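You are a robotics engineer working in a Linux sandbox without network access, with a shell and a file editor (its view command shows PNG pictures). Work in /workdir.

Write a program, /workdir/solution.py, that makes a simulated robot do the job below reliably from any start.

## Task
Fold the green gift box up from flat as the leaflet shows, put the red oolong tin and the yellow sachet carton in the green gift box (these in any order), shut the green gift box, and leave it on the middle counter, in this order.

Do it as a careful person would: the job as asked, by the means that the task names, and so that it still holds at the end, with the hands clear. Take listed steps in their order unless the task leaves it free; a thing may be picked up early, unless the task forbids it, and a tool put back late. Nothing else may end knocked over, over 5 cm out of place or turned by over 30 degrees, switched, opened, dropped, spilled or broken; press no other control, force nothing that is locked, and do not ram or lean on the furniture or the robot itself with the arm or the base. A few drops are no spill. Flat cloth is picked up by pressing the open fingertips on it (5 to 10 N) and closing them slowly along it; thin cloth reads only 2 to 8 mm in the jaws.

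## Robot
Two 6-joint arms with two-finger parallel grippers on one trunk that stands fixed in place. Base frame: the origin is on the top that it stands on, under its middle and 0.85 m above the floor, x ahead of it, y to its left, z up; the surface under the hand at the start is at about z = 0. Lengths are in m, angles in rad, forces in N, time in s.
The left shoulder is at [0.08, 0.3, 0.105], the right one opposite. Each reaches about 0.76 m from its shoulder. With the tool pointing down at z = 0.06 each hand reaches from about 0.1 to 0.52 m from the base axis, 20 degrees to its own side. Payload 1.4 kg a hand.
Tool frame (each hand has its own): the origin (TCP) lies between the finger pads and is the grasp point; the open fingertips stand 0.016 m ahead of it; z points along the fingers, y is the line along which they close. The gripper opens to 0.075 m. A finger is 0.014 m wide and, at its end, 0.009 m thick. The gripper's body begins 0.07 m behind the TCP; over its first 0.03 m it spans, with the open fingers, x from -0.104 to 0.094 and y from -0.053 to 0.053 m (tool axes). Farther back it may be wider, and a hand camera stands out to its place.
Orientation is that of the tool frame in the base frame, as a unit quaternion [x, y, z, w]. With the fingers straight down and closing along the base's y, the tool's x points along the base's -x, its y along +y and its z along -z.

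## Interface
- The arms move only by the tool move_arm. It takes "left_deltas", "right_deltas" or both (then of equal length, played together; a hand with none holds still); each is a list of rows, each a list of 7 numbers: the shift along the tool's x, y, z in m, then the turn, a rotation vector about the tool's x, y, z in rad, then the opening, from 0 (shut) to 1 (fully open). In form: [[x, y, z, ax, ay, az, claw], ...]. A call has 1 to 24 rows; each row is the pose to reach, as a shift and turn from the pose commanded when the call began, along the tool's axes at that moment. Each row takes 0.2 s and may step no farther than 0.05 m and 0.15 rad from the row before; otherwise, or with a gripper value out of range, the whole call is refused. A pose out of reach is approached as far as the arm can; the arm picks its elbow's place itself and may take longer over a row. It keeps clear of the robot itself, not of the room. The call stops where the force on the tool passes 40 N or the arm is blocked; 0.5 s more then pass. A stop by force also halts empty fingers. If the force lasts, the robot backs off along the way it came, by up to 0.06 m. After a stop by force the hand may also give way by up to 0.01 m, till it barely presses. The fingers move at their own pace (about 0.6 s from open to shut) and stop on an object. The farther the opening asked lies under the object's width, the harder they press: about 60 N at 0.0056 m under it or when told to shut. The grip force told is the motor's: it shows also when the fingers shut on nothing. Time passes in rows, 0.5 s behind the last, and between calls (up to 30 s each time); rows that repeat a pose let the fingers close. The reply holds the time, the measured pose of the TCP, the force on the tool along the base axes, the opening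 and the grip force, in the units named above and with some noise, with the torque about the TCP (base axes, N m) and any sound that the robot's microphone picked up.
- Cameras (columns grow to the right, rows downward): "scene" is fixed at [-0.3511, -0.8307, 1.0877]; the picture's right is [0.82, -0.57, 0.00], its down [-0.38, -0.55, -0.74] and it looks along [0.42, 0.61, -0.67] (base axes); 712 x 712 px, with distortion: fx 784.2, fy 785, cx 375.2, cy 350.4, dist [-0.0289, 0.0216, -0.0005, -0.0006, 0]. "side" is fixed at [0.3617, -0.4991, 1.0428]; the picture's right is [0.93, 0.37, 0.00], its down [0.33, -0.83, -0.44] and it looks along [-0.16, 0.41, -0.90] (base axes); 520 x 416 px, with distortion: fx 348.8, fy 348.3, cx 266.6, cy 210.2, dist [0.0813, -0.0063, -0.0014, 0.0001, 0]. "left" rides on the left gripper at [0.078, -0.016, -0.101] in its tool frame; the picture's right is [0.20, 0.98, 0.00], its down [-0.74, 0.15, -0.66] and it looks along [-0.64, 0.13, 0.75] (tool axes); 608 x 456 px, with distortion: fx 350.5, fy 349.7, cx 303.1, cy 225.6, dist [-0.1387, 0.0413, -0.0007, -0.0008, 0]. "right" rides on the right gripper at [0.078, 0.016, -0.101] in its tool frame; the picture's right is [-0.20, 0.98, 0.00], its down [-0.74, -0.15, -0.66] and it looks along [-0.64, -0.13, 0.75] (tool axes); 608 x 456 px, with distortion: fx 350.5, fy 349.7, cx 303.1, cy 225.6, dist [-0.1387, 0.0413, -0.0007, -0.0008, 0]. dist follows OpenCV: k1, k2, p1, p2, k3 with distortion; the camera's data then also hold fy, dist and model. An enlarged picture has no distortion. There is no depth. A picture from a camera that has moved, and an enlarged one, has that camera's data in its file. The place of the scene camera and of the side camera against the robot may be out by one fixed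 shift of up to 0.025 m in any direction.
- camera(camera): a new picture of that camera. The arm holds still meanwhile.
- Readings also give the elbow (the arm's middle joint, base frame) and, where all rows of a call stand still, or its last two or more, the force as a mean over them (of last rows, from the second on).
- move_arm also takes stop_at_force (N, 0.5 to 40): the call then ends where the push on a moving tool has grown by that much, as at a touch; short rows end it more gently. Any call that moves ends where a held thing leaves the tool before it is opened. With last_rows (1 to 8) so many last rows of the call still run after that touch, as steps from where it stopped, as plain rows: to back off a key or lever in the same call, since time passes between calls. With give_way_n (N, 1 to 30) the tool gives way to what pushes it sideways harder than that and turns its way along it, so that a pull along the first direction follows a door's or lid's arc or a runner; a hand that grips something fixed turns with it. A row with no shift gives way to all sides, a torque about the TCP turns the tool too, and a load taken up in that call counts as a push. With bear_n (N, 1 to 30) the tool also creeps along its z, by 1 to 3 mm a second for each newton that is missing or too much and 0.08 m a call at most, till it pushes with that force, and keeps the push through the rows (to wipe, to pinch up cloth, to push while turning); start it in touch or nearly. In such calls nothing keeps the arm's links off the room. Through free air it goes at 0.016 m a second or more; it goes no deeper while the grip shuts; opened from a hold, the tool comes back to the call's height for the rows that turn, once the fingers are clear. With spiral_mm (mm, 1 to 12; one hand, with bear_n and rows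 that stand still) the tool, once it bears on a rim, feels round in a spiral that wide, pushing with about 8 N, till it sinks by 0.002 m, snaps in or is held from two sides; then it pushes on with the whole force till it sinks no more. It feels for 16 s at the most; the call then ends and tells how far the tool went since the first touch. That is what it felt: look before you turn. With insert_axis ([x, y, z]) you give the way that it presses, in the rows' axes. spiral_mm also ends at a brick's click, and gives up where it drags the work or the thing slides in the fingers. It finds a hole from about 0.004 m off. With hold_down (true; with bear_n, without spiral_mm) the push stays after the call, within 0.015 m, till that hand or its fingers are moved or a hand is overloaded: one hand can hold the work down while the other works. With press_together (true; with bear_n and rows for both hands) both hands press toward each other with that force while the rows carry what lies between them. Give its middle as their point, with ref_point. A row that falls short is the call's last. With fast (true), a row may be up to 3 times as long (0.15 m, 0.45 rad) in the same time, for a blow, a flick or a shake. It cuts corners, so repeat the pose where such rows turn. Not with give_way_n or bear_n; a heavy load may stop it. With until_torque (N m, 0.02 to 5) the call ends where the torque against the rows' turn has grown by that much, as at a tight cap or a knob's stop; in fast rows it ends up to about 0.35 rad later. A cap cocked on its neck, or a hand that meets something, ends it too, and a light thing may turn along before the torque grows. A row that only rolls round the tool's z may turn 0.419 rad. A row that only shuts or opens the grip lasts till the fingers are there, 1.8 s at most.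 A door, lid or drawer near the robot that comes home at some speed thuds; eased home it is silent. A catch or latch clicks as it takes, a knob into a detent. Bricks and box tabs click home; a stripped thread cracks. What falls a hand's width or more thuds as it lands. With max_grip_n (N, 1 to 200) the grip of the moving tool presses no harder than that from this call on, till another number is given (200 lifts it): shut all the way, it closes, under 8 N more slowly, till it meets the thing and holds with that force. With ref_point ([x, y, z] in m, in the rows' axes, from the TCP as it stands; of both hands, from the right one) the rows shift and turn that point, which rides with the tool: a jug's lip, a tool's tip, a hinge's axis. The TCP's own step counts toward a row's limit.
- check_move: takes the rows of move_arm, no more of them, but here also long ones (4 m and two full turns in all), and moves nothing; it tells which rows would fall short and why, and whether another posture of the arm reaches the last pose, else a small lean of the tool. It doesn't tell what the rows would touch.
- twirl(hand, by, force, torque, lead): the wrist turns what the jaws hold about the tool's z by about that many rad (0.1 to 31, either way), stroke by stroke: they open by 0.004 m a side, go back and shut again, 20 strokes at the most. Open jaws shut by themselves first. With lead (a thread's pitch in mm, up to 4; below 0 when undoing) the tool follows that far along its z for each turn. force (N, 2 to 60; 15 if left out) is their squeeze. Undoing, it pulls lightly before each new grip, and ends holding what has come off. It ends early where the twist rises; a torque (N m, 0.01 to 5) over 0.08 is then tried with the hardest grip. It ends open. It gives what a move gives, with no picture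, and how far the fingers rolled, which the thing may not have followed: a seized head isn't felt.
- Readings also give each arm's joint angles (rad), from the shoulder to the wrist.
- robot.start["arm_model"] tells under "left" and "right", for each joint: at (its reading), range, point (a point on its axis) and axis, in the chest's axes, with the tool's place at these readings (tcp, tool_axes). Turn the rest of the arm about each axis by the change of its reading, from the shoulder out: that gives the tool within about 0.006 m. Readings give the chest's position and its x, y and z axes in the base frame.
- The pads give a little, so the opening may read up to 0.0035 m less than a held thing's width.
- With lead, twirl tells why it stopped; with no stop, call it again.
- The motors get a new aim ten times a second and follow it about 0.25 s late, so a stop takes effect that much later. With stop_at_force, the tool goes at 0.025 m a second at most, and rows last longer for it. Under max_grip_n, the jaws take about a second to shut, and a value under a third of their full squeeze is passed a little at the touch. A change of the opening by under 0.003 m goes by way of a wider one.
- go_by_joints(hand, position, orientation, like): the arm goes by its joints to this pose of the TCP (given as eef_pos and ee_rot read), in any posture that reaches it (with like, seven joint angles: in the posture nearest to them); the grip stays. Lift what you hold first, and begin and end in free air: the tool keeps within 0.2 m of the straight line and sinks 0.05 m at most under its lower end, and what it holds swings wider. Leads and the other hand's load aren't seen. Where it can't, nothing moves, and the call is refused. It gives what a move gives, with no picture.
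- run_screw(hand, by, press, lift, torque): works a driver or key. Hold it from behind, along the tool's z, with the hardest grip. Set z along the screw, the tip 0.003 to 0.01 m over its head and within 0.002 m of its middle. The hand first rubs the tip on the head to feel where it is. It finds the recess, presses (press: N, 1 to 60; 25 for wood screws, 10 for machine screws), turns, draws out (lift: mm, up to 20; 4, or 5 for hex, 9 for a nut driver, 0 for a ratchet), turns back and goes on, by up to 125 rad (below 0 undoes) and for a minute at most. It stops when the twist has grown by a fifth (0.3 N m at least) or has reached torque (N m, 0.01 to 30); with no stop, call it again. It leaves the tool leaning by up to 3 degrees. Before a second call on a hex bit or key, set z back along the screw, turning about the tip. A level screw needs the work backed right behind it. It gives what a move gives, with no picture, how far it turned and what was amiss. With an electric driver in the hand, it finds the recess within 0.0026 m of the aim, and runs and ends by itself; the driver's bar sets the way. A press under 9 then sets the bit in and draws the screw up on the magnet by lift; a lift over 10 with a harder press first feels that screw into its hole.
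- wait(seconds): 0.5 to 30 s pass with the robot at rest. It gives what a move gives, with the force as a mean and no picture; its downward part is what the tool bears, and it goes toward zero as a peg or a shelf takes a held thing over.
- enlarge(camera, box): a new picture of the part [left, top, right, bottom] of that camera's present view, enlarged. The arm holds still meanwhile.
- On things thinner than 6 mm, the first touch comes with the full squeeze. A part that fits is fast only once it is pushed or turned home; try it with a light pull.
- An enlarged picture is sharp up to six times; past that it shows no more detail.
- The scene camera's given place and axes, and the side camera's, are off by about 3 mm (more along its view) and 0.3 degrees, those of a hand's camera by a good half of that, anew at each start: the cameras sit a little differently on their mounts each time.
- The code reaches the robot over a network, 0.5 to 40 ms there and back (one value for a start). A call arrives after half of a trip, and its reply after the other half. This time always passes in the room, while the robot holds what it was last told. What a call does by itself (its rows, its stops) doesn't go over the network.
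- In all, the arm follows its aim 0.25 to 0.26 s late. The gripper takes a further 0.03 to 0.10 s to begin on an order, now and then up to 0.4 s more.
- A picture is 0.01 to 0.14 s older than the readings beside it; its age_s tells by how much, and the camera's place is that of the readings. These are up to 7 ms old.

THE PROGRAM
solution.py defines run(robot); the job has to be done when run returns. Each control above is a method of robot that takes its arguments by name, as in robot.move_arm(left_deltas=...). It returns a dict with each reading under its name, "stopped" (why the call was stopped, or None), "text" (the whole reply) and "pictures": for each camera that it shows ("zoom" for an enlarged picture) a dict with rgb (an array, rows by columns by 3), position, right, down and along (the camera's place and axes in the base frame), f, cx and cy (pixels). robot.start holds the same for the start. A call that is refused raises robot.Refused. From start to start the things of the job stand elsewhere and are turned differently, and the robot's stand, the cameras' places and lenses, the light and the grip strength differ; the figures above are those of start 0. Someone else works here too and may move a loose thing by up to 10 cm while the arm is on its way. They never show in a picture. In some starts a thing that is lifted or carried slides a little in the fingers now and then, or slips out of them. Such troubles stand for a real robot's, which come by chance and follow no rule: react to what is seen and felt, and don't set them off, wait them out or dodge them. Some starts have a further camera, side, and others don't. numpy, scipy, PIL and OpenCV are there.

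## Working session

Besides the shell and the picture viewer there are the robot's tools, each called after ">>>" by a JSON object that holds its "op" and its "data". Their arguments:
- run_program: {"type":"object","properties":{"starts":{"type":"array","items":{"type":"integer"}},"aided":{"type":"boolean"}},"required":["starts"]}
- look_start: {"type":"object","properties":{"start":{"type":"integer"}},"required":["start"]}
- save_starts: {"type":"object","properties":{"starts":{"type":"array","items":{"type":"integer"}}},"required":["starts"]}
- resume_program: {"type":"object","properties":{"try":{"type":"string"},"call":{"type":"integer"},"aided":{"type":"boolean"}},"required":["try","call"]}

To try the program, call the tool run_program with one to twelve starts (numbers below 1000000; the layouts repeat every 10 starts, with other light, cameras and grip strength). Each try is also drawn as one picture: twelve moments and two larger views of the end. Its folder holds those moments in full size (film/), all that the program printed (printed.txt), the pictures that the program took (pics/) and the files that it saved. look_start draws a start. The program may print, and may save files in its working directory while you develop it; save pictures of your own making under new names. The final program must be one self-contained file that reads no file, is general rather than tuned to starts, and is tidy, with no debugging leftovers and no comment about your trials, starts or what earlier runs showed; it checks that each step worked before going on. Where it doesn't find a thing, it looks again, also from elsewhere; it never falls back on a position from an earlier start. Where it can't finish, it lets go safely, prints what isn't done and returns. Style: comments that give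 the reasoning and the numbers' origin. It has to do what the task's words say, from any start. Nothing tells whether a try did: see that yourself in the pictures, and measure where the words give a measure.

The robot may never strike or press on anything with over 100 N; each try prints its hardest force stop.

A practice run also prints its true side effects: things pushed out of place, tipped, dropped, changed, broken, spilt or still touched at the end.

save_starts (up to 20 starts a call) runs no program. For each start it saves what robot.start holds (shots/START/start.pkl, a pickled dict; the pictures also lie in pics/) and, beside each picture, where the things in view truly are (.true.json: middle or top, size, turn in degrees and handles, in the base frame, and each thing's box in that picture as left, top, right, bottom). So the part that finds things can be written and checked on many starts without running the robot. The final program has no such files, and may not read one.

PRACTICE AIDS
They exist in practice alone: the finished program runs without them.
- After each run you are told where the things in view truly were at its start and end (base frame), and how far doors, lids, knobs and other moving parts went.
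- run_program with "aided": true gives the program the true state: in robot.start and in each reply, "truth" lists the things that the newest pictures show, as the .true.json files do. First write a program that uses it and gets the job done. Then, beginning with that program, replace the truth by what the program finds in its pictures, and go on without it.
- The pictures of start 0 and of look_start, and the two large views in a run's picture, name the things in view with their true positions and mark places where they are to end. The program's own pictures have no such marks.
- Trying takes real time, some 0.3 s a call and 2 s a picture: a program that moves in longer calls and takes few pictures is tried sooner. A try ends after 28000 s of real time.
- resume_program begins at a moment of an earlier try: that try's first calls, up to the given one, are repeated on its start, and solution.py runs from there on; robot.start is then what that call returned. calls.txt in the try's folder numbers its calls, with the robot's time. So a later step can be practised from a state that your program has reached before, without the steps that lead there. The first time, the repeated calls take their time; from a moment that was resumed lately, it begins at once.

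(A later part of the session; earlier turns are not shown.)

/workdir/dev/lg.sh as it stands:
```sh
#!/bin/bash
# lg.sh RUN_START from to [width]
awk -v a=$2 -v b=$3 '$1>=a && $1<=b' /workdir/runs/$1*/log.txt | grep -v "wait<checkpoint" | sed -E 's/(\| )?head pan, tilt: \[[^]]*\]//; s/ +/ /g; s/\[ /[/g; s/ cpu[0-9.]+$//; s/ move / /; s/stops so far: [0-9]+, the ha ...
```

```bash
cd /workdir; dev/lg.sh 086_start119 290 407 210 | grep -v "let_go"; echo; dev/lg.sh 086_start116 430 500 210 | grep -B12 -A3 TROUBLE
```

```text
 290 462.0 approach<fold_ear l1 F[4 -2 0] w0.1 g46 
 291 463.3 fold_ear l4 F[1 2 3] w0.1 g46 
 292 466.9 fold_ear l15 F[-2 5 1] w0.1 g46 {beL144}
 293 472.4 wait wait<fold_ear 
 294 475.3 fold_ear l11 F[0 -2 -5] w0.1 g46 {beL84}
 297 475.3 U[scsile] fit 0.87 box [247.5 -38.2 -0.7] err [8.5 -0.2 0.3] F 88 B 73 tuck 49 feL -4 beL 84 tL 26(20) iL -5(0) feR -4 iR 3
 298 477.2 ====== fold_ear 1 front cpu 59
 299 481.2 travel<approach<fold_ear l14 F[-2 -2 2] w0.1 g45 
 302 481.2 U[scsile] fit 0.86 box [247.6 -38.3 -0.7] err [8.6 -0.3 0.3] F 88 B 73 tuck 50 feL -4 beL 84 tL 25(20) iL -4(0) feR -4
 303 482.5 approach<fold_ear l1 F[1 2 -3] w0.1 g46 
 304 483.8 fold_ear l4 F[1 2 3] w0.1 g47 
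 305 487.2 fold_ear l13 F[-4 5 0] w0.1 g46 {feL141}
 306 492.7 wait wait<fold_ear 
 307 495.4 fold_ear l11 F[-1 -2 -3] w0.1 g46 {feL82}
 310 495.4 U[scsile] fit 0.90 box [246.7 -38.7 -0.7] err [8.7 -0.7 0.3] F 88 B 72 tuck 50 feL 83 beL 85 tL 25(20) iL -5(0) feR -4
 311 497.2 ====== raise_side 1 cpu 61
 312 501.3 travel<approach<raise_side l15 F[-2 3 -1] w75.0 g0 
 315 501.3 U[scsile] fit 0.91 box [246.9 -39. -0.7] err [8.9 -1. 0.3] F 88 B 72 tuck 49 feL 83 beL 85 tL 26(20) iL -5(0) feR -4
 316 502.6 approach<raise_side l1 F[2 -2 0] w75.0 g0 
 317 503.9 raise_side l4 F[0 1 2] w75.0 g0 
 318 505.4 raise_side l5 F[0 2 0] w75.0 g0 
 319 509.2 raise_side l16 F[4 -1 2] w18.3 g1 {oL10 tL65 iL12}
 320 511.3 raise_side l8 F[-5 4 -1] w1.6 g60 {oL5 tL74}
 321 515.4 raise_side l18 F[-2 6 -9] w1.6 g60 {box237,-35,-1^1 feL89 beL88 oL87 tL2 iL-7}
 322 520.9 wait wait<raise_side 
 323 522.7 raise_side l6 F[0 -4 3] w1.6 g60 {feL86 beL84 oL56 tL26 iL2}
 324 524.6 raise_side l7 F[-1 0 -3] w52.0 g0 {oL48 tL23}
 325 525.8 face<inspect<raise_side l3 F[0 4 -2] w52.0 g0 
 328 525.8 U[scsile] fit 0.83 box [246.3 -36.5 -0.9] err [9.3 -0.5 0.1] TILT1 F 88 B 72 tuck 50 feL 83 beL 85 oL 47 tL 28(23) feR -4
 329 527.6 ====== set_back_upright 1 cpu 64
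 330 532.4 travel<approach<set_back_upright l19 F[-1 0 2] w0.1 g44 
 333 532.4 U[scsile] fit 0.87 box [246.3 -36.3 -0.6] err [9.3 -0.3 -0.6] TILT1 F 89 B 73 tuck 51 feL 83 beL 85 oL 47 tL 28(22) iL -4(1) feR -4
 334 533.6 approach<set_back_upright l1 F[2 -1 0] w0.1 g44 
 335 538.7 set_back_upright l23 F[4 -1 2] w0.1 g44 {box236,-35,0^3 F91 beL88 wL5}
 336 542.1 set_back_upright l14 F[0 -2 -3] w0.1 g43 {box236,-35,0^1 B79 wL2}
 337 545.2 face<inspect<set_back_upright l11 F[3 -3 2] w0.1 g44 {beL84}
 340 545.2 U[scsile] fit 0.89 box [245.6 -35.9 0. ] err [9.6 -0.9 0. ] TILT1 F 88 B 79 tuck 50 feL 84 beL 86 oL 45 tL 28(22) iL -5(1) feR -4 iR 4(1)
 341 546.8 ====== set_back_upright 1 cpu 66
 342 549.1 travel<approach<set_back_upright l7 F[4 -2 1] w0.1 g44 
 345 549.1 U[scsile] fit 0.89 box [245.3 -36.3 -0.1] err [9.3 -1.3 -0.1] TILT1 F 89 B 79 tuck 51 feL 84 beL 86 oL 45 tL 29(22) iL -5(1) feR -5 iR 3
 346 550.4 approach<set_back_upright l1 F[-4 3 -2] w0.1 g44 
 347 555.0 set_back_upright l20 F[5 -1 1] w0.1 g43 {beL88 wL6}
 348 558.3 set_back_upright l14 F[0 -1 -3] w0.1 g44 {F88 wL2}
 349 560.2 face<inspect<set_back_upright l5 F[0 1 2] w0.1 g44 {beL84}
 352 560.2 U[scsile] fit 0.88 box [245.2 -36.4 0.2] err [9.2 -0.4 0.2] TILT1 F 88 B 79 lid 2 tuck 50 feL 84 beL 86 oL 45 tL 30(22) iL -6(1) feR -5 iR 5(1)
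 353 561.7 ====== set_back_upright 1 cpu 68
 354 565.3 travel<approach<set_back_upright l14 F[-2 -1 1] w0.1 g44 
 357 565.3 U[scsile] fit 0.91 box [244.5 -36.5 0.1] err [8.5 -0.5 0.1] TILT1 F 88 B 79 lid 1 tuck 51 feL 84 beL 86 oL 44 tL 31(22!) iL -7(1) feR -5
 358 566.5 approach<set_back_upright l1 F[2 0 1] w0.1 g44 
 359 571.0 set_back_upright l20 F[3 0 1] w0.1 g44 {beL88 wL8}
 360 574.4 set_back_upright l14 F[-1 -1 -4] w0.1 g44 {wL2}
 361 576.9 face<inspect<set_back_upright l8 F[4 -2 4] w0.1 g44 {beL84}
 364 576.9 U[scsile] fit 0.88 box [245.1 -36.1 0.3] err [10.1 -0.1 0.3] TILT1 F 88 B 79 lid 1 tuck 50 feL 84 beL 85 oL 45 tL 32(22!) iL -8(1!) feR -5 iR 5(1)
 365 578.4 ====== set_back_upright 1 cpu 69
 366 581.0 travel<approach<set_back_upright l9 F[-1 0 2] w0.1 g44 
 369 581.0 U[scsile] fit 0.92 box [244.4 -36.7 0.2] err [9.4 -0.7 0.2] TILT1 F 89 B 79 lid 2 tuck 50 feL 84 beL 85 oL 44 tL 33(22!) iL -8(1!) feR -5 iR 3
 370 582.2 approach<set_back_upright l1 F[3 0 1] w0.1 g43 
 371 586.7 set_back_upright l20 F[5 -1 2] w0.1 g44 {beL88 wL6 oL45}
 372 590.0 set_back_upright l14 F[0 -1 -3] w0.1 g44 {wL2}
 373 592.0 face<inspect<set_back_upright l5 F[2 -2 3] w0.1 g44 {beL84}
 376 592.0 U[scsile] fit 0.88 box [244.7 -36.5 0.4] err [9.7 -0.5 0.4] F 88 B 79 lid 2 tuck 50 feL 84 beL 86 oL 45 tL 33(22!) iL -10(1!) feR -5 iR 4(1)
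 377 593.5 ====== set_back_upright 1 cpu 71
 378 596.3 travel<approach<set_back_upright l10 F[1 0 2] w0.1 g43 
 381 596.3 U[scsile] fit 0.92 box [244.4 -36.7 0.3] err [9.4 -0.7 0.3] F 89 B 79 lid 2 tuck 50 feL 84 beL 86 oL 44 tL 34(22!) iL -10(1!) feR -5 iR 4
 382 597.5 approach<set_back_upright l1 F[-4 2 -2] w0.1 g44 
 383 602.0 set_back_upright l20 F[4 0 2] w0.1 g44 {beL88 wL6}
 384 605.4 set_back_upright l14 F[-1 -1 -3] w0.1 g44 {wL2}
 385 607.8 face<inspect<set_back_upright l7 F[1 2 2] w0.1 g43 {beL84}
 388 607.8 U[scsile] fit 0.91 box [244.6 -37.5 0.4] err [9.6 -1.5 0.4] F 88 B 79 lid 2 tuck 50 feL 84 beL 86 oL 44 tL 35(22!) iL -11(1!) feR -5 iR 5(1)
 389 609.2 ====== set_back_upright 1 cpu 73
 390 611.3 travel<approach<set_back_upright l6 F[-1 1 -1] w0.1 g44 
 393 611.3 U[scsile] fit 0.92 box [244.1 -37.5 0.3] err [9.1 -1.5 0.3] F 89 B 79 tuck 50 feL 84 beL 86 oL 44 tL 35(22!) iL -11(1!) feR -5 iR 4(1)
 394 612.5 approach<set_back_upright l1 F[-1 0 -3] w0.1 g44 
 395 617.1 set_back_upright l20 F[6 -1 2] w0.1 g44 {beL88 wL6}
 396 620.4 set_back_upright l14 F[0 -1 -3] w0.1 g44 {wL2}
 397 623.5 face<inspect<set_back_upright l11 F[2 -3 3] w0.1 g43 {beL84}
 400 623.5 U[scsile] fit 0.90 box [244. -37.7 0.3] err [9. -1.7 0.3] F 88 B 80 lid 1 tuck 50 feL 83 beL 86 oL 44 tL 35(22!) iL -12(1!) feR -5 iR 5(1)
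 401 625.3 ====== set_back_upright 1 cpu 75
 401 625.3 GIVEUP no way on from set_back_upright 1 run:2312>work:2176
 407 638.6 END ['the box is not folded up', 'the tin is not in the box', 'the carton is not in the box', 'the lid is not shut']

 475 776.8 roll_side r3 F[-1 2 18] w8.5 g35 
 476 778.8 roll_side r7 F[0 0 8] w8.5 g53 {box252,35,2 tR78 iR102}
 477 780.2 roll_side r4 F[1 -1 -3] w23.6 g0 
 478 782.0 roll_side r6 F[1 0 -4] w55.9 g0 {tL90}
 479 783.9 face<inspect<roll_side r6 F[1 1 2] w55.9 g0 
 482 783.9 U[scsiri] fit 0.86 box [247.6 34.6 1.7] err [-4.4 -0.4 -0.3] F 87 B 84 tuck 41 feL 89 beL 89 oL 90 tL 83(90) iL 96(90) feR 83(89) beR 78(89!) oR 91 tR 93(78!) iR 94(101)
 483 786.7 face<inspect<roll_side r6 F[-3 -1 -4] w55.9 g0 
 486 786.7 U[scsiriri] fit 0.87 box [247.5 35.2 1.6] err [-4.5 0.2 -0.4] F 87 B 85 tuck 41 feL 89 beL 89 oL 91 tL 83(90) iL 96(90) feR 80(89!) beR 78(89!) oR 90 tR 93(78!) iR 94(101)
 487 789.9 face<inspect<roll_side r7 F[0 2 3] w55.9 g0 
 490 789.9 U[scsiririri] fit 0.88 box [247.4 35.2 1.6] err [-4.6 0.2 -0.4] F 87 B 85 tuck 41 feL 89 beL 89 oL 91 tL 83(90) iL 96(90) feR 80(89!) beR 78(89!) oR 90 tR 93(78!) iR 94(101)
 491 796.9 travel<approach<seat_tab<roll_side r24 F[1 0 3] w0.0 g37 
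 494 796.9 U[scsiri] fit 0.85 box [247.1 35.2 1.6] err [-4.9 0.2 -0.4] F 87 B 84 tuck 41 feL 89 beL 89 oL 91 tL 83(90) iL 96(90) feR 89 beR 89 oR 91 tR 83(78) iR 96(101)
 494 796.9 TROUBLE the box is not as it was roll_side:1909>seat_tab:1915>approach:1408
 495 798.1 let_go<recover<recover l1 F[-5 -1 -3] w28.4 g0 
 496 800.2 withdraw<let_go<recover<recover l7 F[-3 0 -2] w53.3 g0 
 497 801.0 let_go<recover<recover r1 F[1 4 3] w0.0 g37 
```

```bash
cd /workdir; for s in 0 1 2 3 4 5 6 7 9; do echo "== $s"; n=$(grep "====== fold_back" runs/086_start11$s/log.txt | head -1| awk '{print $1}'); m=$(grep "====== pack" runs/086_start11$s/log.txt | head -1| awk '{print $1}'); dev/lg.sh 086_start11$s $n ${m:-340} 400 | grep -v "U\[" | awk '/======/{printf "\n%s %s%s: ", $1,$4,$5} /\{/{match($0,/\{.*\}/); t=substr($0,RSTART,RLENGTH); if (t ~ /B[0-9]/) {match(t,/B[0-9]+/); printf "%s ", substr(t,RSTART,RLENGTH)}}' | grep "B[0-9]\|upright" | tr '\n' '|'; echo; done; dev/lg.sh 086_start119 225 262 170 | grep -A22 "= fold_back"
```

```text
== 0
187 fold_backcpu: B37 B123 B136 B126 B142 B148 B88 |260 fold_ear1: B84 B81 |298 raise_side1: B77 |317 set_back_upright1: B88 |448 raise_side-1: B82 |
== 1
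180 fold_backcpu: B122 B136 B131 B143 B148 B88 |254 fold_ear1: B80 B77 |293 raise_side1: B73 |311 set_back_upright1: B88 |395 fold_ear-1: B85 |
== 2
179 fold_backcpu: B123 B136 B128 B142 B148 B87 |250 fold_ear1: B84 B80 B77 |311 set_back_upright1: B88 |395 fold_ear-1: B85 |
== 3
248 fold_backcpu: B36 B123 B136 B141 B144 B85 |320 fold_ear1: B77 B74 |376 set_back_upright1: B85 |
== 4
169 fold_backcpu: B123 B136 B132 B142 B147 B87 |244 fold_ear1: B84 B79 |282 raise_side1: B75 |304 set_back_upright1: B87 |440 raise_side-1: B84 |
== 5
272 fold_backcpu: B34 B123 B136 B143 B148 B88 |344 fold_ear1: B81 B77 |383 raise_side1: B75 |401 set_back_upright1: B88 |413 roll_side1: B82 |
== 6
196 fold_backcpu: B122 B136 B143 B148 B88 |270 fold_ear1: B81 B78 |308 raise_side1: B75 |326 set_back_upright1: B88 |338 roll_side1: B84 |
== 7
250 fold_backcpu: B122 B136 B132 B142 B147 B87 |324 fold_ear1: B84 B81 |364 raise_side1: B77 B75 |382 set_back_upright1: B93 B87 |
== 9
198 fold_backcpu: B123 B136 B112 B122 B74 |329 set_back_upright1: B79 |
```

```bash
cd /workdir; dev/lg.sh 086_start119 198 232 190; dev/lg.sh 086_start113 258 275 190;  dev/lg.sh 086_start110 195 212 190
```

```text
 198 314.9 ====== fold_back cpu 38
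 199 317.5 travel<park<fold_back l10 F[-5 -1 -2] w0.1 g46 
 200 323.6 travel<approach<pinch<fold_back r24 F[1 0 2] w29.9 g0 
 201 325.0 travel<approach<pinch<fold_back r4 F[-1 0 2] w29.9 g0 
 204 325.0 U[scsiri] fit 0.86 box [212.7 43.1 -27.3] err [8.7 -0.9 -0.3] F 83 B 37 tuck 52 feL -5 feR -4
 205 326.3 approach<pinch<fold_back r1 F[5 -2 -1] w29.9 g0 
 206 327.8 pinch<fold_back r5 F[5 -2 -2] w29.9 g0 {box200,56,-27^1}
 207 329.3 shut_on_card<pinch<fold_back r5 F[-3 0 0] w1.5 g60 
 208 334.7 fold_back r24 F[-1 1 7] w1.5 g60 {box245,80,-4^5 B123 lid0 beR-7 wR-4 oR5}
 209 336.0 fold_back r4 F[-1 1 6] w1.5 g60 {box251,77,-4^8 B136 feR-9}
 211 336.0 U[scsi] fit 0.56 box [262.4 66.5 -5.3] err [11.4 -10.5 -1.3] TILT8 F 86(82) B 133(136) lid -10(-0!) tuck 49 feL -7 oL 12(0!) iL -4(0) feR -4(-9) beR -5(-9) wR 0(-5) oR 1(7)
 212 339.4 travel<approach<fold_back l8 F[-4 3 0] w0.1 g46 
 215 339.4 U[scsile] fit 0.57 box [262.1 65.8 -5.6] err [11.1 -11.2 -1.6] TILT7 F 87(82) B 133(136) lid -22(-0!) tuck 50 feL -7 oL 14(-0!) tL -4(0) iL -6(0) feR -4(-9) beR -5(-9) wR 0(-5) oR
 216 342.7 approach<fold_back l1 F[-4 3 -1] w0.1 g46 
 217 344.6 fold_back l7 F[5 -1 3] w0.1 g46 {box249,76,-3^6}
 218 346.7 withdraw<release<fold_back r8 F[2 2 1] w27.8 g0 {box226,57,-11^8 B112 lid3 feR-5 beR-2 wR3 oR1}
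 219 348.9 fold_back l8 F[5 0 5] w0.1 g46 {box220,61,-8 B122}
 220 355.4 wait wait<fold_back 
 221 359.3 fold_back l17 F[-1 -1 -2] w0.1 g46 {box218,61,-8^2}
 222 365.8 travel<park<fold_back r24 F[-6 0 -3] w27.8 g0 {box211,67,-9 B74}
 223 367.3 travel<park<fold_back r5 F[-6 1 -2] w27.8 g0 
 224 371.7 face<inspect<fold_back l16 F[0 4 -3] w0.1 g46 
 227 371.7 U[scsile] fit 0.86 box [220.6 66. -9.1] err [9.6 -1. -0.1] F 81 B 75 tuck 50 feL -4 feR -4 beR -4 iR 3
 228 374.4 ====== break_top 1 cpu 47
 229 377.4 travel<park<break_top l9 F[-2 0 0] w0.1 g46 
 230 382.8 travel<approach<pinch<hold_front<break_top r21 F[0 -1 3] w27.8 g0 
 258 429.8 fold_back r4 F[0 0 6] w1.7 g51  {box261,74,-3^5 B136}
 260 429.8 U[scsi] fit 0.78 box [261.7 78.6 -3. ] err [-0.3 5.6 0. ] TILT5 F 80 B 147(136!) lid -14(0!) tuck 50 feL -6 oL 5(0) tL -7(-0) feR -5 beR -6 wR 2(-3) oR 2
 261 433.2 travel<approach<fold_back l8 F[1 0 2] w0.0 g39  
 264 433.2 U[scsile] fit 0.71 box [262.8 77.7 -3.4] err [-0.2 4.7 -0.4] TILT5 F 80 B 147(136!) lid -15(0!) tuck 50 feL -6 tL -4(-0) iL 5(-0) feR -5 beR -7 wR 2(-3) oR 3
 265 434.8 approach<fold_back l1 F[-5 2 -2] w0.0 g40  
 266 436.7 fold_back l7 F[4 -1 7] w0.0 g40  {box256,68,1 beR-1 oR0}
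 267 438.9 withdraw<release<fold_back r8 F[3 2 1] w27.6 g0  {beL-3}
 268 440.4 fold_back l5 F[3 3 18] w0.0 g39  {B141 beL-8 beR-8}
 269 446.9 wait wait<fold_back  {B144 beL-18 beR-18}
 270 450.9 fold_back l17 F[-3 -1 -2] w0.0 g39  {beL-5 beR-5}
 271 456.0 travel<park<fold_back r22 F[-6 0 -2] w27.6 g0  {F77 B85}
 272 460.0 face<inspect<fold_back l14 F[2 -2 2] w0.0 g40  
 275 460.0 U[scsile] fit 0.92 box [252.1 68.7 1.6] err [-0.9 0.7 -0.4] F 77 B 86 tuck 50 feL -6 beL -5 tL -3(-0) iL 6(-0) feR -6 beR -6 tR 3
 195 343.3 pinch<fold_back r5 F[5 -2 -2] w30.2 g0 {box222,43,-29^2}
 196 344.8 shut_on_card<pinch<fold_back r5 F[-4 1 2] w1.5 g60 {box224,44,-29 B37}
 197 350.2 fold_back r24 F[0 1 5] w1.5 g60 {box262,77,0^3 B123 beR-3 oR3}
 198 351.6 fold_back r4 F[-1 0 7] w1.5 g60 {box266,76,-1^3 B136}
 200 351.6 U[scsi] fit 0.78 box [257.6 69. -1.6] err [-8.4 -7. -0.6] TILT3 F 80 B 131(136) lid 8(0!) tuck 48(51) iL 3(-0) beR 0(-3)
 201 354.4 travel<approach<fold_back l8 F[-1 1 1] w0.1 g46 
 204 354.4 U[scsile] fit 0.85 box [258.4 73. -1.2] err [-8.6 -2. -0.2] TILT3 F 80 B 131(136) lid 10(0!) tuck 47(51) iL 4(-0) beR 0(-4)
 205 355.9 approach<fold_back l1 F[3 -2 -1] w0.1 g46 
 206 357.9 fold_back l7 F[4 -2 0] w0.1 g46 
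 207 360.1 withdraw<release<fold_back r8 F[2 1 1] w27.7 g0 {box264,73,-3 B126}
 208 362.4 fold_back l9 F[3 4 22] w0.1 g46 {B142 beL-9 beR-9 oR-0}
 209 369.0 wait wait<fold_back {B148 beL-27 beR-27}
 210 372.9 fold_back l17 F[-4 -1 -2] w0.1 g46 {box258,74,-1 beL-11 beR-11}
 211 378.0 travel<park<fold_back r22 F[-6 1 -2] w27.7 g0 {B88}
 212 383.5 face<inspect<fold_back l22 F[1 0 3] w0.1 g46 
```

```bash
cd /workdir; for r in 085_start10 086_start11; do for s in 0 1 2 3 4 5 6 7 8 9; do echo -n "$r$s: "; dev/lg.sh $r$s 0 400 300 | grep -A16 "====== fold_back" | grep "U\[scsiri\]\|pinch<fold_back r[0-9] \| fold_back r\|withdraw" | grep -v "travel\|approach" | head -6| sed -E 's/.*U\[scsiri\].*box (\[[^]]*\]) err (\[[^]]*\]).* (B [0-9()!]*).*/\1 \2 \3/; s/^ *[0-9]+ [0-9.]+ //; s/<fold_back//; s/<pinch//; s/ w[0-9.]+ g[0-9]+//; s/(fe|be|w|o|i|t)[LR]-?[0-9]+ ?//g' | tr '\n' ';'; echo; done; done; diff <(grep -A14 "def fold_back" bak/src_085/f_job.py) <(grep -A14 "def fold_back" src/f_job.py)
```

```text
085_start100: [208.1 40.3 -26.2] [0.1 -2.7 -0.2] B 40;pinch r6 F[5 -2 -2] ;shut_on_card r5 F[3 -2 0] {lid-0};fold_back r24 F[1 2 4] {box246,62,2^1 B123};fold_back r4 F[-1 -1 8] {box251,62,1^1 B136};withdraw<release r8 F[1 4 0] ;
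085_start101: [213.1 37.2 -28.6] [-9.9 -2.8 0.4] B 39;pinch r6 F[2 -1 0] ;shut_on_card r5 F[2 -1 1] {lid0};fold_back r24 F[2 1 5] {box255,64,1^2 B123};fold_back r4 F[-1 -1 8] {box261,63,1^2 B136};withdraw<release r8 F[-1 4 2] {box261,61,1 B133};
085_start102: [216.7 37.7 -28.5] [-6.3 -1.3 -0.5] B 38;pinch r6 F[0 -1 3] ;shut_on_card r5 F[0 0 2] {lid0};fold_back r24 F[2 2 4] {box250,58,3 B123};fold_back r4 F[-2 -2 9] {box256,58,2 B136};withdraw<release r8 F[0 2 2] ;
085_start103: [215.3 46.8 -29.1] [10.3 1.8 -0.1] B 37;pinch r6 F[1 -2 2] {box203,50,-29^1};shut_on_card r5 F[3 -2 1] ;fold_back r24 F[1 0 4] {box236,57,2^1 B123 };fold_back r4 F[-1 0 8] {box241,57,1 B136};withdraw<release r8 F[2 4 0] ;
085_start104: [212.2 34.4 -27.2] [-9.8 1.4 -0.2] B 38;pinch r6 F[4 -2 -1] {box220,40,-27};shut_on_card r5 F[-4 1 1] {lid-0};fold_back r24 F[-1 1 6] {box253,59,2^1 B123};fold_back r4 F[0 0 6] {box257,59,1^1 B136};withdraw<release r8 F[2 3 0] {B133};
085_start105: [215.8 39.9 -30.1] [-4.2 2.9 -0.1] B 38;pinch r6 F[0 -2 2] ;shut_on_card r5 F[-2 0 0] {lid-0};fold_back r24 F[2 1 3] {box248,56,4 B123};fold_back r4 F[-1 0 7] {box256,56,1 B136};withdraw<release r8 F[0 2 2] ;
085_start106: [215.6 31.3 -28.6] [1.6 -5.7 -0.6] B 37;pinch r6 F[3 -2 2] ;shut_on_card r5 F[-2 -1 0] ;fold_back r24 F[0 0 4] {box244,63,2 B123 };fold_back r4 F[0 0 8] {box248,64,1 B136};withdraw<release r8 F[0 4 0] ;
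085_start107: [211.5 34.9 -27.9] [-5.5 -3.1 0.1] B 36;pinch r6 F[2 -3 1] ;shut_on_card r5 F[-3 0 0] {lid-0};fold_back r24 F[2 2 4] {box243,62,5 B122 };fold_back r4 F[-1 0 8] {box254,62,2 B136 };withdraw<release r8 F[-1 2 0] ;
085_start108: withdraw<let_go<recover<recover l5 F[-1 0 -2] ;[171.7 49.4 -22. ] [7.7 2.4 -0. ] B 39;pinch r6 F[0 -4 2] {box158,52,-17};shut_on_card r5 F[3 -1 2] {};fold_back r24 F[-1 -1 7] {box208,66,2 B135 };fold_back r1 F[0 -1 6] ;
085_start109: [209.4 39.6 -28.1] [4.4 -2.4 -0.1] B 38;pinch r6 F[0 -1 3] ;shut_on_card r5 F[3 -1 0] {};fold_back r24 F[2 2 3] {box238,62,3 B122};fold_back r4 F[0 0 8] {box243,63,2 B136};withdraw<release r8 F[1 1 -1] ;
086_start110: [213.4 32. -28.7] [-10.6 -2. -0.7] B 38;pinch r5 F[5 -2 -2] {box222,43,-29^2};shut_on_card r5 F[-4 1 2] {box224,44,-29 B37};fold_back r24 F[0 1 5] {box262,77,0^3 B123 };fold_back r4 F[-1 0 7] {box266,76,-1^3 B136};withdraw<release r8 F[2 1 1] {box264,73,-3 B126};
086_start111: [212.7 34. -28.1] [-10.3 0. -0.1] B 36;pinch r5 F[6 -2 -2] {box220,45,-28^2};shut_on_card r5 F[-5 1 1] {box222,44,-28};fold_back r24 F[-1 -1 5] {box254,72,2^1 B122};fold_back r4 F[0 0 8] {box258,73,1^2 B136};withdraw<release r8 F[2 3 1] {box259,71,1 F76 B131};
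086_start112: [220.2 33.8 -28.8] [-0.8 3.8 0.2] B 37;pinch r5 F[3 -1 0] {box218,41,-29^2};shut_on_card r5 F[3 -2 0] {box219,41,-29};fold_back r24 F[1 2 4] {box250,73,0^3 B123 };fold_back r4 F[-1 0 8] {box254,72,-1^3 B136};withdraw<release r8 F[3 1 1] {box252,69,-1 B128};
086_start113: [218.6 38.4 -32.4] [-2.4 1.4 -0.4] B 36;pinch r5 F[4 -2 0]  {box219,47,-32^3};shut_on_card r5 F[-5 0 1]  {box220,47,-32 B36};fold_back r24 F[0 1 5]  {box255,76,-2^4 B123 };fold_back r4 F[0 0 6]  {box261,74,-3^5 B136};withdraw<release r8 F[3 2 1]  {};
086_start114: [212. 33.8 -26.3] [0. 0.8 -0.3] B 38;pinch r5 F[5 -2 -2] {box209,43,-27^2};shut_on_card r5 F[-4 1 -1] {box211,44,-27 lid0};fold_back r24 F[1 2 4] {box248,74,0^3 B123 };fold_back r4 F[-1 0 7] {box253,71,-1^3 B136};withdraw<release r8 F[3 1 0] {B132};
086_start115: [214.4 30.6 -32.1] [-6.6 2.6 -0.1] B 33;pinch r5 F[4 -4 0]  {box220,39,-32^2 B34};shut_on_card r5 F[-3 2 1]  {box222,39,-31};fold_back r24 F[0 1 5]  {box250,70,3^1 B123};fold_back r4 F[-2 -2 9]  {box254,71,2 B136};withdraw<release r8 F[2 2 1]  ;
086_start116: [217.3 28.6 -31.3] [-4.7 -0.4 -0.3] B 34;pinch r5 F[4 -2 -1] {box221,36,-31^2};shut_on_card r5 F[-3 1 0] {box222,36,-31};fold_back r24 F[1 2 4] {box248,69,3 B122};fold_back r4 F[0 -1 6] {box254,70,2 B136};withdraw<release r8 F[2 1 1] ;
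086_start117: [212.9 25.6 -29.3] [1.9 -1.4 -0.3] B 34;pinch r5 F[3 -3 -1]  {box208,40,-29^3};shut_on_card r5 F[-5 1 1]  {box211,40,-29};fold_back r24 F[0 1 5]  {box250,78,0^3 B122 };fold_back r4 F[1 0 7]  {box254,76,-1^3 B136};withdraw<release r8 F[2 2 1]  {box251,74,0 B132 };
086_start118: 
086_start119: [212.7 43.1 -27.3] [8.7 -0.9 -0.3] B 37;pinch r5 F[5 -2 -2] {box200,56,-27^1};shut_on_card r5 F[-3 0 0] ;fold_back r24 F[-1 1 7] {box245,80,-4^5 B123 lid0 };fold_back r4 F[-1 1 6] {box251,77,-4^8 B136 };withdraw<release r8 F[2 2 1] {box226,57,-11^8 B112 lid3 };
6,9c6,9
<         start, to = self.world.angles['back'], flat(self.before_leaflet(135, 255), 50, 0)
<         z, x = unit([-.669, .743, 0]), unit([-.743, -.669, 0])    # in the ear's plane, 42 degrees off its length
<         grip = at([HALF_DEPTH + 38, -98, CARD / 2], np.c_[x, np.cross(z, x), z])
<         self.pinch('right', fold({'back': start})['back'] @ grip, 'back ear', 55, 30)
---
>         start, to = self.world.angles['back'], flat(self.before_leaflet(135, 255), 56, 0)
>         # The fingers lie along the ear: steeper, they would touch the wing; flatter, the camera meets the arm's foot.
>         grip = at([HALF_DEPTH + 35, -99, CARD / 2], np.c_[heading(227), Z, heading(137)])
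>         self.pinch('right', fold({'back': start})['back'] @ grip, 'back ear', 48, 30)
```

```bash
cd /workdir; cat dev/q.py; cat dev/dryrun.py | head -120
```

```text
import sys; sys.argv=['x']
exec(open('/workdir/dev/dryrun.py').read().split("if __name__")[0])
def setup(n):
    r,th=shot(n); f=Fake(r); j=Dry(f); f.job=j; j.rec=[]; j.worst={}; j.pics=0; W=j.world
    b,_=from_truth(th); W.expect(flat(*b))
    L=([v for k,v in th.items() if 'leaflet' in k]+[dict(centre=[.5,.14])])[0]; W.leaflet=(L['centre'][0]*1e3-96.5,L['centre'][1]*1e3-210,L['centre'][1]*1e3+210)
    for k,nm in (('tin','red oolong tin'),('carton','yellow sachet carton')): W.items[k]=pose(np.array(th[nm]['centre'])*1e3,turn(Z,th[nm]['yaw']))
    return j
def rob(j,hand,T,op):
    q,m=j.posture(hand,T); own=balls(hand,q,op); near, foot = own[:, :IN_HAND + 3], FOOT[hand]
    parts=np.array([from_rod(near, foot - 100 * Z, foot - 31 * Z) - 62,from_rod(near, own[:, IN_HAND + 13, None], own[:, IN_HAND + 8, None]) - 45,norm(near - 26 * Z, axis=-1) - 50, from_rod(near, *POST) - 19,norm(near - [-17, foot[1], -2], axis=-1) - 138])[:,0]- RADII[:IN_HAND + 3] - SHY
    i,b=np.unravel_index(parts.argmin(),parts.shape); return '%s/%d=%.0f'%(['col','upper','postfoot','post','housing'][i],b-IN_FINGERS,parts.min())
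def put(j,h,T,op=0):
    q,m=j.posture(h,T); r=q-offsets(h,j.world.calibration(h),q); R=forward(h,r); j.robot.T[h]=R; j.robot.r[h+'_gripper_width']=op/1e3; j.reply=j.robot.rep(); a=j.arms[h]; a.sent=R; a.meant=T; a.opening=op
def score(j,h,T,op=0,skip=()):
    q,m=j.posture(h,T); g=j.gaps(h,q,op)
    v={k:(x[:,IN_FINGERS:].min() if k in NAMES or k=='counter' else x.min()) for k,x in g.items() if k not in skip}
    k=min(v,key=v.get); return v[k],k,np.degrees(m)
def fromck(path,n):
    j=setup(n); c=pickle.load(open(path,'rb')); j.world.__dict__.update(c['world']); return j
def name(i): return 'finger' if i<IN_FINGERS else 'palm%d'%(i-IN_FINGERS) if i<IN_HAND else ['knuckle','j5','wrist','f1','f2','f3','f4','f5','elbow'][min(i-IN_HAND,8)]
def pair(j,TL,TR,op=0):
    out=[]
    for read in (0,1):
        P=[]
        for h,T in (('left',TL),('right',TR)):
            q=j.posture(h,T)[0]; c=j.world.calibration(h)
            P.append(balls(h,q-offsets(h,c,q),op)[0] if read else apply(footing(h,c),balls(h,q,op)[0]))
        D=norm(P[0][:,None]-P[1][None],axis=2)-RADII[:,None]-RADII; a,b=np.unravel_index(D.argmin(),D.shape); out.append('%s-%s %.0f'%(name(a),name(b),D.min()))
    return out
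def replay(run,n,cls=None):
    s=int(run.split('start')[1]); j=setup(s%10); c=pickle.load(open('/workdir/runs/%s/ck_%d.pkl'%(run,n),'rb')); j.world.__dict__.update(c['world']); j.__dict__.update(c['job'])
    for h in HANDS:
        j.arms[h].__dict__.update(c['arms'][h]); q=j.posture(h,j.arms[h].meant)[0]; j.robot.T[h]=j.arms[h].sent=forward(h,q-offsets(h,j.world.calibration(h),q)); j.robot.r[h+'_gripper_width']=j.arms[h].opening/1e3
    j.reply=j.robot.rep()
    r0=Motion.route
    def route(s,hand,q0,q1,opening,**k):
        c0=time.process_time(); ch=r0(s,hand,q0,q1,opening,**k); cpu=time.process_time()-c0; p=np.vstack([[q0]]+[c[0] for c in ch])
        g=s.gaps(hand,p,opening); m=np.array([v.min(1)+SURE.get(k,0) for k,v in g.items()]); r=m.min(0); i=r.argmin()
        print(' route',hand[0],len(ch),'legs len %.0f/%.0f'%(norm(np.diff(p,axis=0)*LEVER,axis=1).sum(),norm((q1-q0)*LEVER)),'cpu%.1f'%cpu,'min %.0f %s at %d/%d'%(r[i],list(g)[m[:,i].argmin()],i,len(r)-1),[int(x.min()) for x in np.array_split(r,min(10,len(r)))])
        return ch
    j.route=lambda *a,**k: route(j,*a,**k)
    return j
import sys
exec(open('/workdir/dev/off.py').read())
class Fake:
    class Refused(Exception): pass
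    def __init__(s,start):
        s.start=start; s.r={k:v for k,v in start.items() if k!='pictures'}; s.T={h:rd(start,h) for h in HANDS}; s.t=0; s.n=0; s.job=None
    def rep(s):
        s.n+=1
        for h in HANDS:
            s.r[h+'_eef_pos']=s.T[h][:3,3]/1e3; s.r[h+'_ee_rot']=Rotation.from_matrix(s.T[h][:3,:3]).as_quat()
        s.r['stopped']=None; s.r['text']=''; return dict(s.r)
    def move_arm(s,**k):
        for h in HANDS:
            rows=k.get(h+'_deltas')
            if rows:
                rows=np.array(rows); assert len(rows)<=24
                prev=np.eye(4)
                for r in rows:
                    T=pose(r[:3]*1e3,spin(np.degrees(r[3:6]))); d,a=gap(prev,T); assert d<=50 and a<=8.59,(d,a); prev=T
                s.T[h]=s.T[h]@prev; n=len(rows)
                w=rows[-1,6]*75
                if w<1: w=s.job.shutw(h)
                s.r[h+'_gripper_width']=w/1e3
        s.t+=.2*n+.5
        return s.rep()
    def wait(s,seconds): s.t+=seconds; return s.rep()
    def go_by_joints(s,**k): return s.rep()
class Dry(Job):
    def shutw(s,h):
        import inspect as I
        fs=[f for f in I.stack(0)]; names=[f.function for f in fs]
        if 'pick' in names and 'travel' not in names: return ITEMS[[f for f in fs if f.function=='pick'][0].frame.f_locals['name']][1]
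        if s.arms[h].load: return ITEMS[s.arms[h].load][1]
        if (s.holder and s.holder[0]==h and isinstance(s.holder[1],str)) or 'raise_side' in names: return 2
        return 0
    def view(s,*a,**k): s.pics+=1; return None
    def look(s,hands=(),ranges=(),earlier=()):
        s.pics+=len(hands)+2; s.world.covariance[:22,:22]=np.eye(22); s.world.agreement=1; s.world.expect(angles=s.world.locked); return []
    def locate(s,name,hand=None): return s.world.items[name]
    def find_inside(s,name,hand):
        spots = apply(s.box(), grid((-20, 0, 20), (-40, -20, 0, 20, 40), [20])); s.face(hand, spots.mean(0), spots, lambda rays: rays.any(1).sum()); return np.eye(4)
    def feel(s,poses): s.move_together({h:[T] for h,T in poses.items()}); return {h:0 for h in poses}
    def command(s,hand,T,force):
        import inspect as I
        q,m=s.posture(hand,T); rdq=q-offsets(hand,s.world.calibration(hand),q)
        trav=any(f.function=='travel' for f in I.stack(0))
        s.rec.append((hand,q,m,trav,rdq))
        Job.command(s,hand,T,force)
        return forward(hand,rdq)
    def send(s,rows,options):
        for h in rows:
            rec=[r for r in s.rec if r[0]==h]
            g=s.gaps(h,[r[1] for r in rec],rows[h][-1][1] if not s.arms[h].load else 55); tr=rec[0][3]
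            for k,v in g.items():
                if len(rows)==2 and k in('other arm','other hand'): continue
                if tr: key=('T',h[0],k if k in('other arm','other hand','robot','leaflet','tin','carton','counter') else 'box'); val=v.min()
                elif k in NAMES or k=='counter': key=('W',h[0],k); val=v[:,IN_FINGERS:IN_HAND+8].min()
                else: key=('W',h[0],k); val=v.min()
                s.worst[key]=min(s.worst.get(key,99),val)
            for r in rec:
                mm=np.degrees(np.minimum(r[4]-LOW,HIGH-r[4])); j=int(np.argmin(mm)); key=('J',h[0],'j%d'%(j+1)); s.worst[key]=min(s.worst.get(key,99),mm[j])
                if r[2]<0: s.worst[('J',h[0],'margin')]=min(s.worst.get(('J',h[0],'margin'),0),np.degrees(r[2]))
        s.rec=[]
        Job.send(s,rows,options)
def dry(n,verbose=True,lim=8):
    r,th=shot(n); f=Fake(r); j=Dry(f); f.job=j; j.rec=[]; j.worst={}; j.pics=0; W=j.world
    b,_=from_truth(th); W.expect(flat(*b))
    L=([v for k,v in th.items() if 'leaflet' in k]+[dict(centre=[.5,.14])])[0]; W.leaflet=(L['centre'][0]*1e3-96.5,L['centre'][1]*1e3-210,L['centre'][1]*1e3+210)
    for k,nm in (('tin','red oolong tin'),('carton','yellow sachet carton')): W.items[k]=pose(np.array(th[nm]['centre'])*1e3,turn(Z,th[nm]['yaw']))
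    def bear():
        for hand in HANDS:
            T=j.tool(hand); j.move(hand, pose([min(0, 250 - T[0, 3]), 0, 0]) @ T, step=35)
        for hand in HANDS:
            used=[]
            for u, v in [(200, 0), (150, 100), (0, -150), (150, -100), (0, 150), (-60, 0)]:
                points = apply(W.box, RIM_POINT[::3])
                used.append(j.face(hand, apply(W.box, [u, v, 0]), points, lambda rays: min(rays.any(1).sum(), 60), used, room=50))
            if verbose: print('   ',hand,np.degrees(used).round().astype(int).tolist())
            j.park(hand)
    step=(bear,); cnt=0
    while step and cnt<45:
        cnt+=1; t0,n0,c0,p0=f.t,f.n,time.process_time(),j.pics; j.worst={}; err=''
        try: step[0](*step[1:])
        except Trouble as e:
            import traceback; tb=traceback.extract_tb(e.__traceback__); err=' TROUBLE '+str(e)+' '+'>'.join('%s:%d'%(x.name,x.lineno) for x in tb[1:])
        bad=' '.join('%s%s:%s=%.0f'%(k[0],k[1],k[2].replace(' ','_'),v) for k,v in sorted(j.worst.items()) if v<(lim if k[0]!='J' else 4))
        if verbose or err or bad: print(n,step[0].__name__,*step[1:],'| %ds %dc %dp cpu%.1f'%(f.t-t0,f.n-n0,j.pics-p0,time.process_time()-c0),W.state[[0,1,5]].round().astype(int).tolist(),bad,err)
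        if err: break
        step=j.next_step()
    print(n,'total',int(f.t),'s',f.n,'calls',j.pics,'pics')
    return j
if __name__=='__main__':
    for n in sys.argv[1:]: dry(int(n),len(sys.argv)<3)
```

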